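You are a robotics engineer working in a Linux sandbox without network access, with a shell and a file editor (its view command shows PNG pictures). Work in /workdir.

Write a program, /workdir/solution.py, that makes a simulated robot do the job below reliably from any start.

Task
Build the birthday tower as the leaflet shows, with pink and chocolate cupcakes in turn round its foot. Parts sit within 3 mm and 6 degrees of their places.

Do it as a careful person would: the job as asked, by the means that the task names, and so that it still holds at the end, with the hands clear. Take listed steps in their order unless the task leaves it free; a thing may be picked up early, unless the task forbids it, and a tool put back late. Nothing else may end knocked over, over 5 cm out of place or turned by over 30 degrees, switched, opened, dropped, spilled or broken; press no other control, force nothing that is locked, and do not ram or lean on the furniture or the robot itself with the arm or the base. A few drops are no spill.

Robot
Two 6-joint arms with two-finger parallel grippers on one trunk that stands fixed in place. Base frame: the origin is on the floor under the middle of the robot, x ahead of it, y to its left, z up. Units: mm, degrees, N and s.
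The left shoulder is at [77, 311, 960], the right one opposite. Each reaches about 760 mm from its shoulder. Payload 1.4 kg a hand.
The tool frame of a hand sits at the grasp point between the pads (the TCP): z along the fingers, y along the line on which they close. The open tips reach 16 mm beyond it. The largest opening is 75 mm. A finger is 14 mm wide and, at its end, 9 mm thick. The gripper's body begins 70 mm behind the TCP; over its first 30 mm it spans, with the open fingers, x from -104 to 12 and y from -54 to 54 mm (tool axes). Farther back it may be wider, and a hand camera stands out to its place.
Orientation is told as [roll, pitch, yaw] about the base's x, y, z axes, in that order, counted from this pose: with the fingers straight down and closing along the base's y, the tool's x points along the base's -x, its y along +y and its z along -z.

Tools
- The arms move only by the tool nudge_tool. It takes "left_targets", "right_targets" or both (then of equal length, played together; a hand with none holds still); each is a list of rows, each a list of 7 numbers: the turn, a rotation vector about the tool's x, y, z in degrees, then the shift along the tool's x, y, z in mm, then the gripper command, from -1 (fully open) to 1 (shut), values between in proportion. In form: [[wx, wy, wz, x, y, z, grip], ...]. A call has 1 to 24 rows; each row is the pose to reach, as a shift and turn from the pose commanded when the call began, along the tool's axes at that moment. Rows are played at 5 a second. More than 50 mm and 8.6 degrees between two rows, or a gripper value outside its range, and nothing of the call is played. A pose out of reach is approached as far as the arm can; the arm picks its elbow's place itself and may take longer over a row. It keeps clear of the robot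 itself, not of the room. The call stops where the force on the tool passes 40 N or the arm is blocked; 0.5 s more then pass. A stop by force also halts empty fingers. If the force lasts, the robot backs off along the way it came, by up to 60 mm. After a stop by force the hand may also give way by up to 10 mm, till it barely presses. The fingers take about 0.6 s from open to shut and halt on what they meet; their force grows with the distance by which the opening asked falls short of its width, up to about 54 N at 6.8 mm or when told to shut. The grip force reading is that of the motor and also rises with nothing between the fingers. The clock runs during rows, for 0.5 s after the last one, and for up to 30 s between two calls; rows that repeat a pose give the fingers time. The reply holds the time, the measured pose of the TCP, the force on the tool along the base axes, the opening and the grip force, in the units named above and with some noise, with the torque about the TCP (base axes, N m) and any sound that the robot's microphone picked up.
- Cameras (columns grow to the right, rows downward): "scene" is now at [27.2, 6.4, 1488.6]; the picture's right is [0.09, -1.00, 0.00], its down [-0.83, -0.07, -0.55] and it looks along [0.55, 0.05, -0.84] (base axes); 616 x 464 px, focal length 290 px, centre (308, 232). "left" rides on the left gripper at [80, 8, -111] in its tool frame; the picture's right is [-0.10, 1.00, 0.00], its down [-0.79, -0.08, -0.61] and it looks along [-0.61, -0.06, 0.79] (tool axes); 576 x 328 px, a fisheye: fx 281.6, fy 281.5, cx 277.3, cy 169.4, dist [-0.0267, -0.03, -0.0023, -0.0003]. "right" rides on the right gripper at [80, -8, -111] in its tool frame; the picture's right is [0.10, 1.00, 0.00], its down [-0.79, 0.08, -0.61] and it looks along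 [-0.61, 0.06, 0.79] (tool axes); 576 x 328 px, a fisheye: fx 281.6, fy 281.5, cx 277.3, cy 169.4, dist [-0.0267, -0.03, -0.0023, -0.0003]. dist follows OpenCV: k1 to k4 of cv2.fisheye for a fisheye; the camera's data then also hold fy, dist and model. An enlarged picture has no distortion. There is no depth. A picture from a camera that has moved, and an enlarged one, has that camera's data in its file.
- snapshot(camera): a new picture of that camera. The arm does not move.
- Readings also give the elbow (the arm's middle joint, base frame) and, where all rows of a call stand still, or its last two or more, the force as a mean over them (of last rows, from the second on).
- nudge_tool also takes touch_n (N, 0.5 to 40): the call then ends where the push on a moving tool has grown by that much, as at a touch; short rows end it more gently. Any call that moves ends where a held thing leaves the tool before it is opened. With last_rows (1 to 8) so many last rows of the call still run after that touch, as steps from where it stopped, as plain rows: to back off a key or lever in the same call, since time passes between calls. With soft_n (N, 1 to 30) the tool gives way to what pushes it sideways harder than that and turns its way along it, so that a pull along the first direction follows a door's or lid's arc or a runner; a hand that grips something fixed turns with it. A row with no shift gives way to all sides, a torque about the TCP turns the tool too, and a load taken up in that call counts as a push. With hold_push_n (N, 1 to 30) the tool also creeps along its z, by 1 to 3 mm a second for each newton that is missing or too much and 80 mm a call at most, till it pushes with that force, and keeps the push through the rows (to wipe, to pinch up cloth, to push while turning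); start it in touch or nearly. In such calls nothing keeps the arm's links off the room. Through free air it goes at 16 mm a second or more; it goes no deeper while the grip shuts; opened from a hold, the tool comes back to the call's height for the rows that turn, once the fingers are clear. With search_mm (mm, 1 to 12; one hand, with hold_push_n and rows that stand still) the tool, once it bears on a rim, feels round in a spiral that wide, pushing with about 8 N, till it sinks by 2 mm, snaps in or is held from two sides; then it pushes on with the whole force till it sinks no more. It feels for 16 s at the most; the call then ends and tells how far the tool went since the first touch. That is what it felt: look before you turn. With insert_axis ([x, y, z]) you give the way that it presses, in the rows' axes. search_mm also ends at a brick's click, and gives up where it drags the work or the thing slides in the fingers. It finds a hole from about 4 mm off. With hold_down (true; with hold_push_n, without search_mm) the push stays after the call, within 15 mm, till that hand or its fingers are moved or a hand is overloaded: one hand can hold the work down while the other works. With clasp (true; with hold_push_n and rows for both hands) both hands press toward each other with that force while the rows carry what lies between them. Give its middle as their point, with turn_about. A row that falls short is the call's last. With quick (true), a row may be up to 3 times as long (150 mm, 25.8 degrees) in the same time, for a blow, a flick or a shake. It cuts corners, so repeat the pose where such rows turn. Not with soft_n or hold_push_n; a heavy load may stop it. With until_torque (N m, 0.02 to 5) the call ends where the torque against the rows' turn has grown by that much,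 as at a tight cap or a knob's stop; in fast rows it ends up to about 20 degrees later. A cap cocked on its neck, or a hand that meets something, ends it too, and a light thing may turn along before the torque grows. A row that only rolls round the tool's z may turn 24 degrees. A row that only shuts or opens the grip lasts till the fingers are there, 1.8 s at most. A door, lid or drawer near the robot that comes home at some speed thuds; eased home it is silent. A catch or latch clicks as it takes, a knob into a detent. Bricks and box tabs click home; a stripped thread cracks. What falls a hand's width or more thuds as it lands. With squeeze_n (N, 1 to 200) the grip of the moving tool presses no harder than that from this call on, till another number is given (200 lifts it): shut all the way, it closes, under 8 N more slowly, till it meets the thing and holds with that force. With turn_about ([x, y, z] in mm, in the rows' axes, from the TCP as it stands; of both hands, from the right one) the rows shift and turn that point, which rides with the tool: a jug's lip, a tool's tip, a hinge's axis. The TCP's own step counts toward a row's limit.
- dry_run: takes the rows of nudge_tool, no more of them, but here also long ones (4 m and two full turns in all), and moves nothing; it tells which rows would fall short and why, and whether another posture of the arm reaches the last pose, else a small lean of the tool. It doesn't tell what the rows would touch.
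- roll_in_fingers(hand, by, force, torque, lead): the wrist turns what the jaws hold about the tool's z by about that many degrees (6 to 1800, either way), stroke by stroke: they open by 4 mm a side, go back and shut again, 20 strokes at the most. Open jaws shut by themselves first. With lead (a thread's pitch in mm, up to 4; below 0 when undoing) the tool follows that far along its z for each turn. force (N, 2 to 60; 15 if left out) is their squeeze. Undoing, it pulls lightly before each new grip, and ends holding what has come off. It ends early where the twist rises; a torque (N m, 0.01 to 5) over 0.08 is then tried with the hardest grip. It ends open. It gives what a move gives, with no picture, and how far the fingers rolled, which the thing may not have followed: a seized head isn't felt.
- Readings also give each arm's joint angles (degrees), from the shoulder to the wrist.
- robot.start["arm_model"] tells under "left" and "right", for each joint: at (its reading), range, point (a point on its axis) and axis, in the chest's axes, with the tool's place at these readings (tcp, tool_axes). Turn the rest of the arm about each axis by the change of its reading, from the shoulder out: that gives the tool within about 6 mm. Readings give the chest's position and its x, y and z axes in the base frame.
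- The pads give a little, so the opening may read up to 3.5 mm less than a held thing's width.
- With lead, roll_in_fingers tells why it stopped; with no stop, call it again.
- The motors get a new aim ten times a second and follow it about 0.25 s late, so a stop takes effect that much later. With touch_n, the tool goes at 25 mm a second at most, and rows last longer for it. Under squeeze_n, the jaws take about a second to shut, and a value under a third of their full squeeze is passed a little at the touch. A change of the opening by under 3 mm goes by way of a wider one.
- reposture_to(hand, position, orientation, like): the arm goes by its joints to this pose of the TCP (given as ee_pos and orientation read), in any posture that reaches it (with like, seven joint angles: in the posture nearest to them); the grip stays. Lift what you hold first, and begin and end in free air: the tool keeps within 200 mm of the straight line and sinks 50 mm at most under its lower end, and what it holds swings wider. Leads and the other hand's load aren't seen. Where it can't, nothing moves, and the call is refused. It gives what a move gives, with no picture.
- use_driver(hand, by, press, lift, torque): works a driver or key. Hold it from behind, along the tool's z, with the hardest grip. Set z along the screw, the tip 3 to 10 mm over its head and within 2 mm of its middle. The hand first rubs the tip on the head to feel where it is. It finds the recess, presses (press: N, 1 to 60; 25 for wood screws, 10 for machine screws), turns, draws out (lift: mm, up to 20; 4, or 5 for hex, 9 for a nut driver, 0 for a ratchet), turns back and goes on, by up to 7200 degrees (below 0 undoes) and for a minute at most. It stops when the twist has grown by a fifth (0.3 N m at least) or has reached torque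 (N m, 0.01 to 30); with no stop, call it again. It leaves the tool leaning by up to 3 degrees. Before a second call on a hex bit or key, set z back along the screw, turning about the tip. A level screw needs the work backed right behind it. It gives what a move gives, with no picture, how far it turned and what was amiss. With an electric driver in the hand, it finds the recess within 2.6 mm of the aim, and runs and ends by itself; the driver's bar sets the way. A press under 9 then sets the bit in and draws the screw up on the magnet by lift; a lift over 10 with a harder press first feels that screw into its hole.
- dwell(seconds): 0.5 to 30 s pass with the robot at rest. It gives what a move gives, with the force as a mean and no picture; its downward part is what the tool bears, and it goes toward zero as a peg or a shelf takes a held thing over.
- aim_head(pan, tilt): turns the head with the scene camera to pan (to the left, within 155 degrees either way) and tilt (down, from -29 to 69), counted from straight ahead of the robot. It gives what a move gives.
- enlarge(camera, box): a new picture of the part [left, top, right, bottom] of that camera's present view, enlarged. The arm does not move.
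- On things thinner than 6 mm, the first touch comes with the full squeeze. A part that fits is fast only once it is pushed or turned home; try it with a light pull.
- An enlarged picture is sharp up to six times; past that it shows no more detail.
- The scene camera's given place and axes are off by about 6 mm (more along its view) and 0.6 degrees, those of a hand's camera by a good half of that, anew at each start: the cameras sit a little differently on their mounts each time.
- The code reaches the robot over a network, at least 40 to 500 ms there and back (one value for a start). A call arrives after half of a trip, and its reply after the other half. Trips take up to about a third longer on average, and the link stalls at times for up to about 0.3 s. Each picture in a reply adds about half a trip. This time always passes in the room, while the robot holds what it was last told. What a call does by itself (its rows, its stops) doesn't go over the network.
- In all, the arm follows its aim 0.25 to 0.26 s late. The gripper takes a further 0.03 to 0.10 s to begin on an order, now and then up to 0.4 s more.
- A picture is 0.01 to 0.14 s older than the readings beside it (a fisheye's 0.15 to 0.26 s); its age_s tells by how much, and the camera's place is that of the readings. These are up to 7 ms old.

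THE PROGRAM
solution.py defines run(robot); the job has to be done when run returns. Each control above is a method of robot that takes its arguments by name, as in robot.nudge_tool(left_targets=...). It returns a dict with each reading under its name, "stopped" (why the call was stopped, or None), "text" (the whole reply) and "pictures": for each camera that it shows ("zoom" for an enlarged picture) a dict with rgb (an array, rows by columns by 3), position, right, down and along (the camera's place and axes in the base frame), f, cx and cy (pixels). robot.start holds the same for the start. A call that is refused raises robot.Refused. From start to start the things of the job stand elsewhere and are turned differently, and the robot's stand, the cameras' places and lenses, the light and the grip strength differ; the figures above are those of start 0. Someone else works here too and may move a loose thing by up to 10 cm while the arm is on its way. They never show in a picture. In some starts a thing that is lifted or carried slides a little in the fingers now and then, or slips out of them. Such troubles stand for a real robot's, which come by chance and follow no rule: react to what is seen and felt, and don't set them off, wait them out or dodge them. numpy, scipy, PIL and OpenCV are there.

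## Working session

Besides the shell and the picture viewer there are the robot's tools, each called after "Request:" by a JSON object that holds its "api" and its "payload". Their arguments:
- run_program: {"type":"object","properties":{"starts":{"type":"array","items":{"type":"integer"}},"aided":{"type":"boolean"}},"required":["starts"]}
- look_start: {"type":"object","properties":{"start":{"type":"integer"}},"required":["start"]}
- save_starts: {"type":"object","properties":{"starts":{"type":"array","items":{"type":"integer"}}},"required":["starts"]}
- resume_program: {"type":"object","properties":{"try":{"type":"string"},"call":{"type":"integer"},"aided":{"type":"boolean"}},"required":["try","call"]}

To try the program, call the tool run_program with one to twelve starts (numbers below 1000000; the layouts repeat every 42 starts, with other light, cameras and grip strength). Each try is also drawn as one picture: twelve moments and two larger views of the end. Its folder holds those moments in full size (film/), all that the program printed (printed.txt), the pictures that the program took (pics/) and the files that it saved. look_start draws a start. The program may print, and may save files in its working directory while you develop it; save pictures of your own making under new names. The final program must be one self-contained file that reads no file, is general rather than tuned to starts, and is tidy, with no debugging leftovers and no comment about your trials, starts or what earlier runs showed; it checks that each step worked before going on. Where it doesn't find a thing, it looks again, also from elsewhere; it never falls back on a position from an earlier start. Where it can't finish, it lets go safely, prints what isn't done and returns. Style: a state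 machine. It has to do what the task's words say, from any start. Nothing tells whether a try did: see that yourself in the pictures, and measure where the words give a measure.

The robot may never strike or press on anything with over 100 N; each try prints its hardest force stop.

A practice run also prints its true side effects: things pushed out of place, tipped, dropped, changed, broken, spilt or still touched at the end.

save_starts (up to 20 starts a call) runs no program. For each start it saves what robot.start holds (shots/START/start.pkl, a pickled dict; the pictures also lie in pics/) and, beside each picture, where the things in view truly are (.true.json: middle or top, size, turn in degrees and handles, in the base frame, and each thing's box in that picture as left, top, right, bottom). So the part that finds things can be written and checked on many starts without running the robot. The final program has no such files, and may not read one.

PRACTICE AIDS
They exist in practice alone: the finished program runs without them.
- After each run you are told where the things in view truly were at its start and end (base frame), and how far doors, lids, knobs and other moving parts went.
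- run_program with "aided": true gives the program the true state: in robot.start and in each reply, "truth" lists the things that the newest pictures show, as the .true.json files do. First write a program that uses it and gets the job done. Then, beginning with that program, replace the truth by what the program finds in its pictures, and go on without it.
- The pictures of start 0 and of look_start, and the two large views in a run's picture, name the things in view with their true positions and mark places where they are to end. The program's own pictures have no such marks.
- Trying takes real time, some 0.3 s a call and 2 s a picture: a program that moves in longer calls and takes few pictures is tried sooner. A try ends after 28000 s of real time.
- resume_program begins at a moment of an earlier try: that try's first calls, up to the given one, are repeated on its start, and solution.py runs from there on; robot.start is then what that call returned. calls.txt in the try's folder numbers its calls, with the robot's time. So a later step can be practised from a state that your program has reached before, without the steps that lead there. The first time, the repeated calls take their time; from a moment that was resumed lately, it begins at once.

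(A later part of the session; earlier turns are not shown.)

```bash
cd /workdir; ls; wc -l src/*.py; cat src/g_job.py
```

```text
__pycache__
build.py
dev.py
devlib.py
ed.py
fit0.py
fitm.py
geo.py
mk.sh
mont.py
old
pics
runs
shots
solution.py
src
start0
t1.py
t2.py
t3.py
tmp
   172 src/a_geom.py
   186 src/b_view.py
    74 src/base0.py
   292 src/c_models.py
   307 src/d_robot.py
   106 src/e_find.py
   287 src/f_space.py
   753 src/g_job.py
    18 src/x_cal.py
    94 src/x_dev.py
    60 src/x_exp1.py
    14 src/x_exp2.py
    42 src/x_fric.py
    25 src/x_poll.py
     6 src/x_skip.py
    39 src/x_sq.py
    16 src/x_t.py
  2491 total
# ---------------------------------------------------------------- the job

STANDOFF = 50.0         # an empty hand pauses this far back along its fingers
CAKE_STANDOFF = 72.0
CAKE_DROP = 2.0         # the cake's weight bends the arm by about this much, unseen by its motors
PLATE_GIVE = 1.5        # and the cake's plate sinks by this much more between the pads
SQUEEZE = -3.0          # the least merit that a grip may have when no better one is left
PERCHED = 5.0           # a cupcake that leans by more than this rides on the rim of its ring
SECTOR = 62.0           # rings this far round from the arm's side of the stand are in easy reach


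def backed(pose, distance=STANDOFF):
    return pose + -distance * pose.R[:, 2]


def withdrawn(tool, kind):
    """Where the open hand is clear of the part that it has set down."""
    return tool @ Pose([-25, 0, 0]) if kind is CAKE else backed(tool)


def levelled(tool):
    """The same tool pose with one finger straight over the other."""
    return Pose(tool.p, swing(tool.R[:, 1] * np.sign(tool.R[2, 1])) @ tool.R)


def squared(seat, pose):
    """The seat turned by as many right angles as bring it nearest to this pose."""
    return seat @ upright(0, 0, 0, 90 * round(wrap(pose.yaw - seat.yaw) / 90))


def pitch_on(held):
    """How far the fingers lean forward when the part that they hold like this is upright."""
    return np.degrees(np.arctan2(-held.R[0, 2], -held.R[2, 2]))


def holds(kind, fallen=False):
    """The ways to grip a part, as lists of tool poses in its frame that differ only in heading."""
    if kind is CAKE:
        return [[Pose(UP * kind.waist, lean(heading, pitch, roll)) @ Pose([-66.5, 0, 0])
                 for heading in range(0, 360, 5)] for roll in (90, -90) for pitch in range(60, 86, 5)]
    depth = max(5 if kind.soft else 2, fallen * (17 - 0.9 * (kind.lying[0] @ (UP * kind.waist))[2]))
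    styles = [(pitch, 0) for pitch in ([*range(50, 76, 5), *range(-55, -29, 5)] if fallen else range(20, 51, 5))]
    if kind.soft and not fallen:
        styles += [(53, 1.5), (56, 3)]      # a flat hand reaches farther, but must grip higher to stay off the table
    return [[Pose(UP * (kind.waist + rise), lean(heading, pitch)) @ Pose(-(depth + rise) * UP)
             for heading in range(0, 360, 9)] for pitch, rise in styles]


def awkwardness(arm, tools):
    """Small costs for a hand twisted out of the arm's plane, a straight elbow, and a pose that has failed."""
    p, R = np.array([tool.p for tool in tools]), np.array([tool.R for tool in tools])
    headings = bearing(np.where(abs(R[:, 2:, 1]) > 0.7, R[..., 2], np.cross(R[..., 1], UP)))
    cost = 0.02 * abs(wrap(headings - bearing(p - arm.base))) + 0.1 * np.clip(65 - arm.solve(p, R)[0][:, 2], 0, 40)
    for failed in arm.shunned:
        cost += 2 * (norm(p - failed.p, axis=1) < 90) * (norm(rotvec(R @ failed.R.T), axis=1) < 12)
    return cost


class Job:
    """The state machine: each state is a method that returns the next one."""

    PATIENCE = 70       # states that may pass without another part being seated

    def __init__(self, robot):
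        self.robot, self.gauge, self.pans = robot, Gauge(), cycle((0, 10, -10))
        self.arms = {name: Arm(robot, self.gauge, name) for name in ('left', 'right')}
        self.layout, self.scene, self.berth, self.parked = Layout(self.gauge), None, None, set()
        self.step, self.arm, self.turning = STEPS[0], None, None
        self.part = self.seat = self.hold = self.held = None
        self.aligned = 0    # how often the stand was turned to suit the cake
        self.strikes = 0    # setbacks with the part that is in the hand

    def run(self, state=None):
        state, most, idle = state or self.survey, 0, 0
        while state and idle < self.PATIENCE:
            try:
                mark(self, state)
                state = state()
            except (Setback, self.robot.Refused, ValueError) as setback:
                print(f'Setback: {setback}.')
                note('SETBACK', setback)
                state = self.survey if state == self.recover else self.recover
            seated = len(self.layout.seated(*STEPS))
            most, idle = max(most, seated), 0 if seated > most else idle + 1
        self.finish()

    # ---- moves

    def travel(self, arm, goal):
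        balls = hand_balls(arm.gap)
        if self.held and arm is self.arm:
            balls = np.r_[balls, self.part.balls(self.held)]
        way, margin = route(arm, goal, balls, self.layout.airspace())
        self.parked.discard(arm)
        arm.move(*way, speed=70 if margin < 10 else 130 if self.held else 200)

    def park(self, *arms):
        for arm in arms:
            side = np.sign(arm.base[1])
            pose, laden = Pose([240, 540 * side, 1020], lean(45 * side, 15)), self.held and arm is self.arm
            if arm not in self.parked and not arm.load:
                if self.layout.fixtures:
                    self.travel(arm, pose)
                if not laden:
                    arm.rehome(pose)
                self.parked.add(arm)

    def use(self, name):
        self.park(*(arm for arm in self.arms.values() if arm.name != name))
        self.arm = self.arms[name]
        return self.arm

    def face(self, arm, centre, heading, pitch, height, distance):
        """Takes the hand to a clear pose like this one before a point; False if there is none."""
        side = np.sign(arm.base[1])
        poses = [Pose(centre * [1, 1, 0] + UP * (height + rise) - (distance + back) * radial(heading + twist),
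                      lean(heading + twist, pitch))
                 for twist in (0, 15 * side, 30 * side) for back in range(0, 180, 20) for rise in (0, 30, 60)]
        clear, room = assess(arm, np.array([pose.p for pose in poses]), np.array([pose.R for pose in poses]),
                             hand_balls(arm.gap), self.layout.blocks())
        fit = np.flatnonzero((clear > 40) & (room > 8))
        if len(fit):
            self.travel(arm, poses[fit[0]])
        return len(fit) > 0

    # ---- looks

    def missing(self, kind):
        """How many parts of a kind are neither seated, nor seen, nor in the hand."""
        return len(self.layout.vacant(kind)) - len(self.layout.loose(kind)) - bool(self.held and self.part.kind is kind)

    def find_loose(self, view, kind, upset):
        """Adds the missing parts that a view shows as they were laid out or, if need be, anywhere and anyhow."""
        layout, missing, fallen = self.layout, self.missing(kind), []
        places = WORKSPACE[norm((WORKSPACE - self.gauge.stand().p)[:, :2], axis=1) > STAND_RADIUS + 10]
        found = spot(view, kind, places + UP * kind.rest) if missing else []
        if missing and layout.fixtures and (upset or len(found) < missing):
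            if kind is CAKE:
                on_pillars = layout.seat(kind, 0).p + grid(20, 4)
                fallen = spot(view, kind, np.r_[layout.floor() + UP * kind.plunge, on_pillars])
            else:
                fallen = spot(view, kind, layout.floor()) + spot(view, kind, layout.floor(), fallen=True)
            note('fallen', *[(round(s.share, 2), round(s.met.mean(), 2), s.pose.p.round().tolist(), round(s.pose.tilt)) for s in fallen])
            for sighting in fallen:
                sighting.share = min(sighting.share - 0.1, sighting.met.mean() + 0.1)
        note('survey', kind.name, missing, *[(round(s.share, 2), s.pose.p.round().tolist()) for s in found])
        new = [sighting for sighting in found + fallen if layout.is_new(sighting.pose @ kind.middle)]
        for sighting in distinct(view, kind, new)[:missing]:
            pose = sighting.pose if sighting in fallen else upright(*sighting.pose.p[:2], kind.rest, sighting.pose.yaw)
            layout.parts.append(Part(kind, pose, upset=sighting in fallen))

    def sight_stand(self, camera, view, reach=0, turns=(0,), least=0.45):
        """Fits the stand near where it is believed to be, and learns from the fit."""
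        guess, slack, model = self.gauge.stand(), [30, 30, 30, 6, 6, 10], self.layout.among_seated(stand_model)
        self.layout.hide(view, self.layout.loose(*STEPS))
        guesses = sweep(view, model, guess, reach, 4, turns, 4) if reach else [guess]
        sighting = best_sighting(view, model, guesses, slack, (20, 14, 10, 8, 6, 4, 3) if reach else (10, 7, 5))
        sighting = Sighting(view, model, sighting.pose, slack)
        note('stand', camera.name, sighting.share, guess.step_to(sighting.pose))
        if sighting.share < least:
            raise Setback('the stand is not where it was')
        camera.learn_stand(sighting)
        return sighting.pose

    def find_stand(self, view):
        """Finds the stand in the head's view, wherever it has got to."""
        known, doubt = self.gauge.stand(), 21 if self.layout.seated(*STEPS) else 45
        stand = spot_stand(view, self.layout.among_seated(stand_model), known.yaw, doubt)
        if not stand:
            raise Setback('the stand is not to be seen')
        note('survey stand', stand.share, known.step_to(stand.pose))
        if norm((stand.pose.p - known.p)[:2]) > 6 or abs(wrap(stand.pose.yaw - known.yaw)) > 2:
            self.gauge.shift_stand(stand.pose, 50)
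        self.scene.learn_stand(stand)
        view.pose = self.scene.eye()

    # ---- states

    def survey(self):
        """Finds the stand and the loose parts with the head's camera, and checks the seated ones."""
        layout = self.layout
        self.park(*self.arms.values())
        if not layout.fixtures:
            self.robot.aim_head(pan=next(self.pans), tilt=55)
            picture = self.robot.snapshot(camera='scene')['pictures']['scene']
            self.scene = Camera(self.robot, self.gauge, 'scene', picture)
        view = self.scene.panorama()
        self.find_stand(view)
        if self.held:
            hide_arm(view, self.arm)
            view.cover(self.part.kind.hull(self.arm.pose @ self.held))
        layout.parts = [part for part in layout.parts if part.seat is None or not layout.is_gone(view, part)]
        upset = [kind for kind in STEPS if self.missing(kind) or any(part.upset for part in layout.loose(kind))]
        layout.parts = layout.seated(*STEPS)
        for kinds in ((PILLAR, CAKE, CANDLE), (PINK, CHOCOLATE)):
            layout.hide(view, layout.parts)
            for kind in kinds:
                self.find_loose(view, kind, kind in upset)
                if not layout.fixtures and self.missing(kind) and (self.strikes < 3 or not layout.loose(kind)):
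                    raise Setback(f'a {kind.name} is not to be seen')
        if not self.part and all(map(layout.loose, STEPS)):
            layout.note_fixtures(view, View(self.scene.lens, view.pose, self.scene.cast))
            note('counter', layout.fixtures['counter'])
            self.berth = layout.berth()
        if self.held:
            return self.carry
        if not self.arms['right'].calibrated:
            return self.calibrate
        return self.search if self.step and self.missing(self.step) else self.choose

    def calibrate(self):
        """Shows the stand to a hand's camera from several sides, and from over the hand's parts."""
        arm = self.use(next(name for name, arm in self.arms.items() if not arm.calibrated))
        centre, side = self.gauge.stand().p, np.sign(arm.base[1])
        parts = np.mean([part.pose.p for part in self.layout.parts if part.kind.hand == arm.name], 0)
        ahead, across = bearing(centre - arm.base), bearing(centre - parts)
        views = [(ahead, 20, 910, 60), (ahead - 45 * side, 35, 880, 60), (ahead + 40 * side, 30, 890, 60),
                 (ahead, 20, 860, 190), (across, 20, 910, 230)]
        for index, view in enumerate(views):
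            if self.face(arm, centre, *view):
                self.sight_stand(arm, arm.look(centre, 125), 24 if index else 48, (0,) if index else range(-6, 7, 3))
            if not index and not arm.learn_fingers():
                raise Setback(f'the {arm.name} fingertips do not stand out')
        arm.calibrated = True
        note(self.gauge.state)
        return self.survey if self.arms['right'].calibrated else self.calibrate

    def search(self):
        """Looks with the hands' cameras where the head cannot see; ends the job if no part is left to go on with."""
        kind, stand = self.step, self.gauge.stand().p
        for name in sorted(self.arms, key=lambda name: name != kind.hand):
            side = np.sign(self.arms[name].base[1])
            for centre in stand + [[110, 50 * side, 0], [200, 280 * side, 0], [0, 280 * side, 0]]:
                heading = bearing(centre - self.arms[name].base)
                if self.missing(kind) and self.face(self.use(name), centre, heading, 5, 960, 170):
                    view = self.arm.look(centre, 260)
                    self.layout.hide(view, self.layout.parts)
                    self.find_loose(view, kind, True)
        return self.choose if self.layout.loose(kind) else None

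    def choose(self):
        """Decides on the next move of the leaflet's steps; after each step all is looked over."""
        layout = self.layout
        kind = next((kind for kind in STEPS if layout.vacant(kind)), None)
        if kind is not self.step or kind and not layout.loose(kind):
            self.step = kind
            return self.survey
        if kind is None:
            return None
        self.turning = None if layout.strays(*STEPS) else self.plan_turn(kind)
        self.use('left' if self.turning else kind.hand)
        if self.turning:
            return self.turn
        self.plan_transfer(kind)
        return self.fetch_cake if kind is CAKE else self.fetch

    def ring_angles(self, rings):
        """How far round these rings lie from the side of the stand that faces the left arm."""
        stand = self.gauge.stand()
        return wrap(stand.yaw + bearing(rings) - bearing(self.arms['left'].base - stand.p))

    def plan_turn(self, kind):
        """The empty ring by which to move the stand and the angle to turn it by, if that is called for."""
        layout = self.layout
        rings = np.concatenate([flavour.seats[layout.vacant(flavour)] for flavour in (PINK, CHOCOLATE)])
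        angles = self.ring_angles(rings)
        handles = np.flatnonzero(abs(angles) <= SECTOR + 8)
        if not len(handles):
            return None
        if kind is PILLAR:
            if layout.seated(PILLAR) or norm(self.berth - self.gauge.stand().p) < 35:
< truncated lines 312-512 >
...is not where it was')
        part.pose = Pose(sighting.pose.p, part.pose.R)
        tool = part.pose @ self.hold + UP * -14 * dip
        arm.move(backed(tool, CAKE_STANDOFF - 3), tool, speed=60)
        arm.settle(tool, tolerance=1.2)
        arm.close_on(CAKE)
        note('closing', arm.gap, tool.step_to(arm.pose))
        if not arm.grips(CAKE):
            raise Setback('the fingers missed the plate')
        self.take(levelled(self.hold).inv())
        self.hold, arm.load = part.pose.inv() @ arm.pose, (CAKE_WEIGHT, self.held @ CAKE.middle)
        arm.move(tool + UP * 60, speed=30)
        note('lifted', arm.gap, tool.step_to(arm.pose), arm.sag)
        return self.carry

    def sight_held(self, view):
        """Finds how the part sits in the fingers now; it may have slid or swung between them."""
        arm, kind, tool = self.arm, self.part.kind, self.arm.pose
        if not arm.grips(kind):
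            raise Setback(f'the {kind.name} slipped out')
        model = gripped(kind.model, self.held, arm.gap / kind.width if kind.soft else 1)
        axes, ray = np.kron(np.eye(2), tool.R), (tool.p - view.pose.p) / norm(tool.p - view.pose.p)

        def fit(guesses, slide, turn):
            slack = axes @ np.diag(np.square([slide, 0.6, slide, 0.8, turn, 0.8])) @ axes.T
            return best_sighting(view, model, guesses, slack, CLOSE_FIT)

        def placed(pose):
            """Where the part is most likely to be, since slides go downward."""
            return ranged(view, pose, tool.p, 0.28 * (1 + UP * norm(np.cross(pose.p - tool.p, ray))))

        sighting = fit([tool], 1, 1.5)
        note('held', sighting.share, tool.step_to(sighting.pose) @ axes, arm.gap, arm.force)
        if sighting.share < 0.75 or norm(sighting.pose.p - tool.p) > 2:
            guesses = sweep(view, model, tool, 16, 2, range(-42, 43, 3), 5, tool.R[:, [2, 0, 1]])
            slid = fit(guesses + [sighting.pose], 3, 4)
            note('slid', slid.share, tool.step_to(slid.pose) @ axes)
            if slid.share > sighting.share + 0.06:
                sighting = fit([placed(slid.pose), Pose(placed(slid.pose).p, tool.R)], 0.6, 6)
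        if sighting.share < 0.4:
            raise Setback(f'the {kind.name} is not to be seen in the fingers')
        note('in hand', tool.step_to(placed(sighting.pose)))
        self.held = tool.inv() @ placed(sighting.pose) @ self.held

    def is_askew(self):
        """Whether a cupcake is held so that the hand would have no room, or its camera no view of the ring."""
        return self.part.kind.soft and not 0 < pitch_on(self.held) < 58

    def carry(self):
        """Brings the part over its seat, or over another if that has no room, with the hand on the best side."""
        kind, layout = self.part.kind, self.layout
        if self.is_askew():
            return self.put_back
        seats = sorted(layout.vacant(kind), key=lambda seat: seat != self.seat)
        for least, index in product((SQUEEZE, 2 * SQUEEZE), seats):
            seat = layout.seat(kind, index)
            tools = [seat @ upright(0, 0, 0, yaw) @ self.held.inv() for yaw in range(0, 360, 90 if kind is CAKE else 2)]
            worth, cost = self.rate_places(kind, tools, layout.blocks())
            best = (worth - cost + 3 * np.minimum(worth, 0)).argmax()
            note('carry', worth[best], cost[best])
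            if worth[best] > least:
                self.seat = index
                self.travel(self.arm, tools[best] + kind.overhead)
                return self.insert
        raise Setback(f'held like this, the {kind.name} has no room at its seat')

    def sight_seat(self, view):
        """Where the seat is, as a view of the hand's camera shows it."""
        arm, kind, layout = self.arm, self.part.kind, self.layout
        view.cover(kind.hull(arm.pose @ self.held))
        if kind is CANDLE:
            cake = layout.seated(CAKE)[0]
            model = layout.among_seated(cake_model, cake.pose, *layout.seated(PILLAR, PINK, CHOCOLATE, CAKE))
            sighting = Sighting(view, model, layout.pose(cake), [3, 3, 2, 0.4, 0.4, 3], CLOSE_FIT)
            note('cake', sighting.share, layout.pose(cake).step_to(sighting.pose))
            if sighting.share < 0.35:
                raise Setback('the cake is not where it was')
            support = sighting.pose
        else:
            support = self.sight_stand(arm, view)
        return arm.eye() @ view.pose.inv() @ support @ Pose(kind.seats[self.seat])

    def sight_cake(self):
        """Finds the carried cake and the stand under it with the head's camera; returns the seat."""
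        arm = self.arm
        if not arm.grips(CAKE):
            raise Setback('the cake slipped out')
        drops = self.sight_pillars()
        drop = np.mean(drops or CAKE_DROP)
        tool = arm.pose + -UP * drop
        view, model = self.scene.look(self.gauge.stand().p + UP * 60, 150), gripped(cake_model, self.held)
        hide_arm(view, arm)
        guesses = sweep(view, model, tool, 16, 2, range(-21, 22, 3))
        sighting = best_sighting(view, model, guesses, [9, 9, 0.05, 2, 2, 9])
        note('above', sighting.share, tool.step_to(sighting.pose))
        if sighting.share < 0.45:
            raise Setback('the cake is not to be seen in the fingers')
        self.held = tool.inv() @ sighting.pose @ self.held
        view.cover(CAKE.hull(tool @ self.held))
        try:
            self.sight_stand(self.scene, view, least=0.7)
        except Setback:
            if not drops:
                raise
        return view.pose @ self.scene.eye().inv() @ self.layout.seat(CAKE, 0) + UP * (drop + PLATE_GIVE)

    def sight_pillars(self):
        """Looks under the carried cake at the two nearest pillars; tells by each how far the hand has dropped."""
        view = self.arm.look(self.gauge.stand().p + UP * 60, 110)
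        poses = sorted(map(self.layout.pose, self.layout.seated(PILLAR)), key=lambda pose: norm(pose.p - view.pose.p))
        drops = []
        for pose in poses[:2]:
            sighting = Sighting(view, pillar_model, pose + UP * CAKE_DROP, [3, 3, 3, 0.5, 0.5, 3], CLOSE_FIT)
            shift = sighting.pose.p - pose.p
            note('pillar', sighting.share, shift)
            if sighting.share > 0.6 and norm(shift[:2]) < 6:
                drops.append(shift[2])
        return drops

    def insert(self):
        """Lines the part up with its seat as a camera shows both, and sets it down."""
        arm, kind, bias = self.arm, self.part.kind, ORIGIN
        for attempt, detour in enumerate((None, None, 180, 0, 90)):
            if kind is CAKE:
                seat = self.sight_cake()
            else:
                view = arm.look(arm.pose @ self.held.p, 70)
                self.sight_held(view)
                if self.is_askew():
                    return self.put_back
                before, seat = self.sight_grip(view), self.sight_seat(view)
            pose = arm.pose @ self.held
            note('seat', pose.p - seat.p, pose.tilt)
            turn = squared(seat, pose).R if kind is CAKE else swing(pose.R[:, 2]) @ pose.R
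            target = Pose(seat.p, turn) @ self.held.inv()
            if attempt and kind.soft and pose.tilt > 4:
                # A cupcake that the rim of its ring has tipped leans toward the ring's middle.
                bias = bias + 3 * radial(bearing(pose.R[:, 2]))
            elif detour is not None:
                bias = (4 if kind.soft else 2) * radial(bearing(target.R[:, 2]) + detour)
            aim, tip = target + bias, self.held @ (UP * kind.bodies[0][1])
            arm.move(*(aim + UP * (kind.plunge + height) for height in ((14, 3) if kind is CAKE else (3,))), speed=50)
            arm.settle(aim + UP * (kind.plunge + 2.2), tip, 0.7)
            arm.move(aim + -UP * kind.press, speed=22, free=False)
            miss = arm.pose @ tip - target @ tip
            note('insert', miss, arm.pose.step_to(target)[3:])
            if miss[2] < 0.45 * kind.plunge and norm(miss[:2]) < 4.5:
                if kind is CAKE:
                    return self.release
                after = self.sight_grip(arm.look(arm.pose @ self.held.p, 70))
                note('grip', before, after)
                if after[0] > before[0] - 0.2 and after[1] - before[1] < 0.35 * kind.plunge:
                    return self.release
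            arm.move(arm.pose + (kind.overhead - UP * miss[2]), speed=40, free=False)
        raise Setback(f'the {kind.name} does not go into its seat')

    def sight_grip(self, view):
        """How well the held part shows where it should, and how far it has ridden up in the fingers."""
        kind, tool = self.part.kind, self.arm.pose
        model = gripped(sunk(kind.model), self.held, self.arm.gap / kind.width if kind.soft else 1)
        sighting = Sighting(view, model, tool, [0.7, 0.7, 4, 2, 2, 0.5], CLOSE_FIT)
        return sighting.share, (sighting.pose.p - tool.p)[2]

    def let_go(self):
        """Opens the fingers and draws them back; returns where the part was left."""
        arm, kind = self.arm, self.part.kind
        if arm.load:
            arm.load, arm.sag = None, np.zeros(6)
        arm.relax()
        arm.set_gap(kind.gaps[1])
        pose, self.held = arm.pose @ self.held, None
        return pose

    def release(self):
        """Lets go of the part in its seat and draws back."""
        part, kind, layout = self.part, self.part.kind, self.layout
        pose = squared(layout.seat(kind, self.seat), self.let_go())
        part.seat, part.pose = self.seat, self.gauge.stand().inv() @ pose
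        layout.parts.append(part)
        self.arm.move(withdrawn(self.arm.pose, kind), speed=50)
        return self.inspect

    def inspect(self):
        """Checks how the part that was just set down stands; one that is off its seat counts as loose again."""
        part, kind, pose = self.part, self.part.kind, self.layout.pose(self.part)
        view = (self.scene if kind is CAKE else self.arm).look(pose @ kind.middle, max(70, 1.5 * kind.radius))
        if kind is CAKE:
            hide_arm(view, self.arm)
        share = Sighting(view, kind.seated_model, pose, [3, 3, 1.5, 2, 2, 5], CLOSE_FIT).share
        note('placed', share)
        astray = spot_astray(view, kind, pose, share)
        if kind.soft:
            both, seen = self.sight_in_ring(view)
            note('ring', both, self.layout.pose(part).step_to(seen), seen.tilt)
            if both > 0.6:
                share, astray = both, seen if seen.tilt > PERCHED else None
        if astray:
            print(f'The {kind.name} does not sit in its place and is gripped again.')
            part.seat, part.pose, part.upset = None, astray, True
        elif share < 0.35:
            raise Setback(f'the {kind.name} is not to be seen in its place')
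        return self.choose

    def sight_in_ring(self, first):
        """Adds a view from the side to this one of a cupcake just set down; returns its share and pose in both."""
        arm, part, seat = self.arm, self.part, self.layout.pose(self.part)
        heading = bearing(arm.pose.R[:, 2])
        heading -= np.copysign(55, wrap(heading - bearing(seat.p - arm.base)))
        views, stands = [first], [self.sight_stand(arm, first)]
        if self.face(arm, seat.p, heading, 35, 830, 60):
            views.append(arm.look(seat @ part.kind.middle, 70))
            stands.append(self.sight_stand(arm, views[-1]))
        for view, stand in zip(views, stands):
            view.pose = self.gauge.stand() @ stand.inv() @ view.pose
        return spot_in_ring(views, part.kind, self.layout.pose(part))

    def resting_places(self):
        """Tool poses that set the held part down where it came from or, a cupcake, on a free spot of the tray."""
        part, held = self.part, self.held
        if part.kind is CAKE:
            return [part.pose @ self.hold]
        if not part.kind.soft:
            return [part.pose @ upright(0, 0, 0, yaw) @ held.inv() for yaw in range(0, 360, 10)]
        # Set down with a lean, a cupcake rights itself.
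        pitch, blocks = np.clip(pitch_on(held), -30, 48), self.layout.blocks()
        rise = 17 * abs(np.sin(np.radians(pitch_on(held) - pitch)))
        places = sorted(self.layout.spots, key=lambda place: -clearance(np.r_[place + UP * 50, 20][None], blocks))
        free = places[:len(places) - len(self.layout.loose(PINK, CHOCOLATE))]
        return [Pose(place + UP * rise, lean(bearing(place - self.arm.base) + twist, pitch)) @ Pose(-held.p)
                for place in free for twist in range(-60, 61, 10)]

    def put_back(self):
        """Sets the part in the hand down, to be gripped anew."""
        arm, part, kind, tools = self.arm, self.part, self.part.kind, self.resting_places()
        stations = [[tool, withdrawn(tool, kind), tool + UP * kind.lift] for tool in tools]
        worth = merit(arm, stations, kind.gaps, self.layout.blocks())
        tool = tools[(worth - awkwardness(arm, tools) - [0.01 * norm(tool.p - arm.base) for tool in tools]).argmax()]
        note('put back', tool.p, worth.max())
        self.travel(arm, tool + UP * max(kind.lift, 30))
        arm.move(tool + UP * (kind.plunge + 3), speed=50)
        with suppress(Setback):
            arm.settle(tool + UP * (kind.plunge + 2))
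            arm.move(tool + -UP, speed=22, free=False)
        part.pose = self.let_go()
        self.layout.parts.append(part)
        arm.move(withdrawn(arm.pose, kind), speed=50)
        return self.survey

    def recover(self):
        """Backs the hand out of the work, with what it still holds, so that all can be looked at anew."""
        arm = self.arm
        if self.held:
            arm.wait()
            if not arm.grips(self.part.kind):
                self.held = arm.load = None
        if arm and arm not in self.parked:
            arm.shunned.append(arm.pose)
            if not self.held:
                arm.set_gap(min(arm.gap + 14, arm.OPENING))
            at_plate = abs(arm.pose.R[2, 1]) > 0.7 and not self.held
            arm.move(withdrawn(arm.pose, CAKE) if at_plate else arm.pose + UP * 25, speed=50)
        self.strikes += 1
        if self.held and self.strikes % 2 == 0:
            return self.put_back
        return self.carry if self.held and self.part.kind is CAKE else self.survey

    def finish(self):
        """Sets down what is still held, clears the hands and tells what isn't done."""
        for arm in 2 * list(self.arms.values()):
            with suppress(Setback, self.robot.Refused, ValueError):
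                if self.held:
                    self.put_back()
                self.park(arm)
        for kind in STEPS:
            if self.layout.vacant(kind):
                print(f'Not done: {len(self.layout.vacant(kind))} of {len(kind.seats)} ({kind.name}) not in place.')
        if not any(map(self.layout.vacant, STEPS)):
            print('The tower is built.')


def run(robot):
    Job(robot).run()
```

```bash
cd /workdir; sed -n 308,515p src/g_job.py
```

```text
        if worth[best] < SQUEEZE:
            raise Setback('the stand cannot be turned from here')
        grip = grips[best]
        arm.set_gap(62)
        self.travel(arm, backed(stand @ grip))
        stand = self.sight_stand(arm, arm.look(stand.p, 125), 8)
        arm.move(stand @ grip + UP * 7, speed=70)
        arm.settle(stand @ grip, tolerance=1.5)
        arm.set_gap(0)
        note('ring gap', arm.gap)
        if abs(arm.gap - 48) > 4:
            raise Setback('the fingers missed the ring')
        grip = stand.inv() @ arm.pose
        try:
            ticks = np.linspace(0, 1, int(max(abs(angle) / 4, norm(goal.p - stand.p) / 8)) + 4)[1:]
            path = [Pose(*stage) @ grip for stage in zip(*between(stand, goal, ticks ** 2 * (3 - 2 * ticks)))]
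            arm.follow([arm.solve(pose.p, pose.R)[0] for pose in path], free=False)
            arm.relax()
        finally:
            arm.set_gap(62)
            self.gauge.shift_stand(arm.pose @ grip.inv(), 10)
        note('lag', goal.step_to(self.gauge.stand()))
        arm.move(backed(arm.pose + UP * 10), speed=70)
        self.sight_stand(arm, arm.look(self.gauge.stand().p, 125), 40, range(-24, 25, 4))
        return self.choose

    def rate_places(self, kind, tools, blocks):
        """The merit and the cost of setting down a part with each of these tool poses."""
        arm = self.arms[kind.hand]
        stations = [[tool, withdrawn(tool, kind), tool + kind.overhead] for tool in tools]
        worth, cost = merit(arm, stations, kind.gaps, blocks), awkwardness(arm, tools)
        if kind is CAKE:
            eye, stand = self.scene.eye().p, self.gauge.stand().p
            for point, weight in ((stand + CAKE.seats[0] + CAKE.middle, 0.1), (stand, 0.03)):
                cost += [weight * max(95 - forearm_gap(arm, tool, eye, point), 0) if fit > -10 else 0
                         for tool, fit in zip(tools, worth)]
        return worth, cost

    def plan_cake(self, *turns):
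        """For each of these turns of the stand, the best grip on the cake: its worth, merit and pose."""
        arm, layout, stand = self.arms['right'], self.layout, self.gauge.stand()
        part, seat = layout.loose(CAKE)[0], Pose(stand.p + CAKE.seats[0])
        blocks, best, rated = layout.blocks(part), [(-np.inf,)] * len(turns), {}
        for family in holds(CAKE):
            picks, side = [part.pose @ hold for hold in family], np.sign(family[0].R[2, 1])
            dip = np.degrees(np.arcsin(-family[0].R[2, 2]))
            pick = merit(arm, [[tool, backed(tool, CAKE_STANDOFF), tool + UP * 60] for tool in picks], 15 + dip, blocks)
            if side not in rated:
                rated[side] = np.array(self.rate_places(CAKE, [seat @ levelled(hold) for hold in family], blocks))
            cost = 0.15 * dip + awkwardness(arm, picks) / 2
            for index, quarter in product(range(len(turns)), range(4)):
                shift = round((stand.yaw + turns[index]) / 5) + 18 * quarter
                place, extra = np.roll(rated[side], -shift, 1)
                both = np.minimum(pick, place + 2)
                worth = np.minimum(both, 7) - cost - extra / 2
                if worth.max() > best[index][0]:
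                    best[index] = worth.max(), both[worth.argmax()], family[worth.argmax()]
        return best

    def choose_seat(self, kind):
        """Pillars and candles go in from the far side; cupcakes leave empty rings to turn the stand by."""
        layout, seats = self.layout, self.layout.vacant(kind)
        for stray in layout.strays(kind):
            return min(seats, key=lambda seat: norm(layout.seat(kind, seat).p - stray.pose.p))
        if not kind.soft:
            return max(seats, key=lambda seat: norm(layout.seat(kind, seat).p - self.arm.base))
        angles = dict(zip(seats, abs(self.ring_angles(kind.seats[seats]))))
        near = [seat for seat in seats if angles[seat] <= SECTOR] or seats
        return min(near, key=lambda seat: (((seat + 1) % 4 in seats) + ((seat - 1) % 4 in seats), angles[seat]))

    def plan_transfer(self, kind):
        """Chooses a part, a seat and a grip that suits both."""
        arm, layout, self.seat = self.arm, self.layout, self.choose_seat(kind)
        fallen = [part for part in layout.loose(kind) if part.fallen]
        parts, seat = (layout.strays(kind) or fallen)[:1] or layout.loose(kind), layout.seat(kind, self.seat)
        if kind is PILLAR and parts[0].fallen and parts[0].pose.R[:, 2] @ (parts[0].pose.p - arm.base) < 0:
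            parts[0].pose = parts[0].pose @ Pose(UP * kind.height, rot([180, 0, 0]))

        def blindness(tools, pose, blocks):
            eyes = np.array([backed(tool) @ arm.mount.p for tool in tools])
            return 6 * hiddenness(eyes, pose @ np.outer([0.3, 1, 1.7], kind.middle), blocks)

        def rate_seating(family):
            if kind.soft and parts[0].fallen:
                return 8, 0.05 * abs(pitch_on(family[0].inv()))
            tools, blocks = [seat @ hold for hold in family], layout.blocks(*layout.strays(kind)[:1])
            room, cost = self.rate_places(kind, tools, blocks)
            cost += blindness(tools, seat, blocks) + 0.2 * abs(pitch_on(family[0].inv()) - kind.pitch)
            return room[(room - cost).argmax()], cost[(room - cost).argmax()]

        def options():
            for family in holds(kind, parts[0].fallen):
                place, extra = rate_seating(family)
                for part in parts:
                    tools, blocks = [part.pose @ hold for hold in family], layout.blocks(part)
                    stations = [[tool, backed(tool), tool + UP * kind.lift] for tool in tools]
                    pick = merit(arm, stations, kind.gaps, blocks)
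                    cost = awkwardness(arm, tools) + blindness(tools, part.pose, blocks) + 0.01 * part.pose.p[0]
                    best = (pick - cost).argmax()
                    both = min(pick[best], place)
                    yield both - cost[best] - extra + 3 * min(both, 0), both, family[best], part

        choices = [(*self.plan_cake(0)[0], parts[0])] if kind is CAKE else options()
        _, room, self.hold, self.part = max(choices, key=lambda choice: choice[0])
        note('plan', kind.name, self.part.pose.p, self.seat, room, pitch_on(self.hold.inv()))
        if room < (0 if self.part.fallen and not kind.soft else SQUEEZE):
            self.give_up(f'no grip on a {kind.name} has room')

    def give_up(self, reason):
        """Leaves the chosen part for now; a place that disappoints again and again is not tried any more."""
        self.layout.misses.append(self.part.pose @ self.part.kind.middle)
        raise Setback(reason)

    def take(self, held):
        """Notes that the part is in the hand now, at this pose."""
        self.layout.parts.remove(self.part)
        self.held, self.strikes = held, 0

    def fetch(self):
        """Looks at the part from close by, grips it and lifts it out."""
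        arm, part, kind = self.arm, self.part, self.part.kind
        if part.fallen:
            self.layout.misses.append(part.pose @ kind.middle)
        arm.set_gap(kind.gaps[1])
        self.travel(arm, backed(part.pose @ self.hold))
        view = arm.look(part.pose @ kind.middle, 70)
        guesses = sweep(view, kind.model, part.pose, 22, 2, range(-15, 16, 5) if part.fallen else (0,))
        sighting = best_sighting(view, kind.model, guesses, LEANING if part.upset else [8, 8, 3, 0.3, 0.3, 10])
        note('part', sighting.share, part.pose.step_to(sighting.pose))
        if sighting.share < 0.45:
            self.give_up(f'the {kind.name} is not where it was')
        seen = Pose(sighting.pose.p, part.pose.R @ swing(sighting.pose.R[:, 2] @ part.pose.R).T)
        expected, part.pose = part.pose, seen
        if norm(expected.step_to(seen)) > 9:
            return self.choose
        if kind.soft and not part.upset:
            part.pose = ranged(view, seen + kind.middle, expected @ kind.middle, [0.9, 0.9, 4]) + -kind.middle
            self.layout.hide(view, self.layout.parts)
            nearby = part.pose.p + grid(80, 4)
            if any(other.share > 0.6 for flavour in (PINK, CHOCOLATE) for other in spot(view, flavour, nearby)):
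                raise Setback('another cupcake has been put beside it')
        tool = part.pose @ self.hold
        arm.move(backed(tool, 12), tool, speed=70)
        arm.settle(tool, tolerance=1.0)
        arm.close_on(kind)
        note('gap', arm.gap, arm.pose.step_to(tool))
        if not arm.grips(kind):
            raise Setback(f'the fingers missed the {kind.name}')
        held = arm.pose.inv() @ part.pose
        self.take(held + [0, -(held @ (UP * kind.waist))[1], 0])
        arm.move(arm.pose + UP * kind.lift, speed=50)
        return self.put_back if kind.soft and part.fallen else self.carry

    def fetch_cake(self):
        """Slips the fingers along the rim of the cake's plate, pinches it and lifts the cake."""
        arm, part, dip = self.arm, self.part, -self.hold.R[2, 2]
        gap = 14 + 60 * dip
        arm.set_gap(gap)
        self.travel(arm, backed(part.pose @ self.hold, CAKE_STANDOFF))
        view = arm.look(arm.pose @ [35, 0, 55], 80)
        guesses = sweep(view, cake_model, part.pose, 12, 2)
        sighting = best_sighting(view, cake_model, guesses, [4, 4, 3, 0.3, 0.3, 0.5], (12, 8, 5, 3))
        note('part', sighting.share, part.pose.step_to(sighting.pose))
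        if sighting.share < 0.45:
            raise Setback('the cake is not where it was')
        part.pose = Pose(sighting.pose.p, part.pose.R)
        tool = part.pose @ self.hold + UP * -14 * dip
        arm.move(backed(tool, CAKE_STANDOFF - 3), tool, speed=60)
        arm.settle(tool, tolerance=1.2)
        arm.close_on(CAKE)
        note('closing', arm.gap, tool.step_to(arm.pose))
        if not arm.grips(CAKE):
            raise Setback('the fingers missed the plate')
        self.take(levelled(self.hold).inv())
        self.hold, arm.load = part.pose.inv() @ arm.pose, (CAKE_WEIGHT, self.held @ CAKE.middle)
        arm.move(tool + UP * 60, speed=30)
        note('lifted', arm.gap, tool.step_to(arm.pose), arm.sag)
        return self.carry

    def sight_held(self, view):
        """Finds how the part sits in the fingers now; it may have slid or swung between them."""
        arm, kind, tool = self.arm, self.part.kind, self.arm.pose
        if not arm.grips(kind):
            raise Setback(f'the {kind.name} slipped out')
        model = gripped(kind.model, self.held, arm.gap / kind.width if kind.soft else 1)
        axes, ray = np.kron(np.eye(2), tool.R), (tool.p - view.pose.p) / norm(tool.p - view.pose.p)

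        def fit(guesses, slide, turn):
            slack = axes @ np.diag(np.square([slide, 0.6, slide, 0.8, turn, 0.8])) @ axes.T
            return best_sighting(view, model, guesses, slack, CLOSE_FIT)

        def placed(pose):
            """Where the part is most likely to be, since slides go downward."""
            return ranged(view, pose, tool.p, 0.28 * (1 + UP * norm(np.cross(pose.p - tool.p, ray))))

        sighting = fit([tool], 1, 1.5)
        note('held', sighting.share, tool.step_to(sighting.pose) @ axes, arm.gap, arm.force)
        if sighting.share < 0.75 or norm(sighting.pose.p - tool.p) > 2:
            guesses = sweep(view, model, tool, 16, 2, range(-42, 43, 3), 5, tool.R[:, [2, 0, 1]])
            slid = fit(guesses + [sighting.pose], 3, 4)
            note('slid', slid.share, tool.step_to(slid.pose) @ axes)
            if slid.share > sighting.share + 0.06:
                sighting = fit([placed(slid.pose), Pose(placed(slid.pose).p, tool.R)], 0.6, 6)
        if sighting.share < 0.4:
            raise Setback(f'the {kind.name} is not to be seen in the fingers')
        note('in hand', tool.step_to(placed(sighting.pose)))
        self.held = tool.inv() @ placed(sighting.pose) @ self.held
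```

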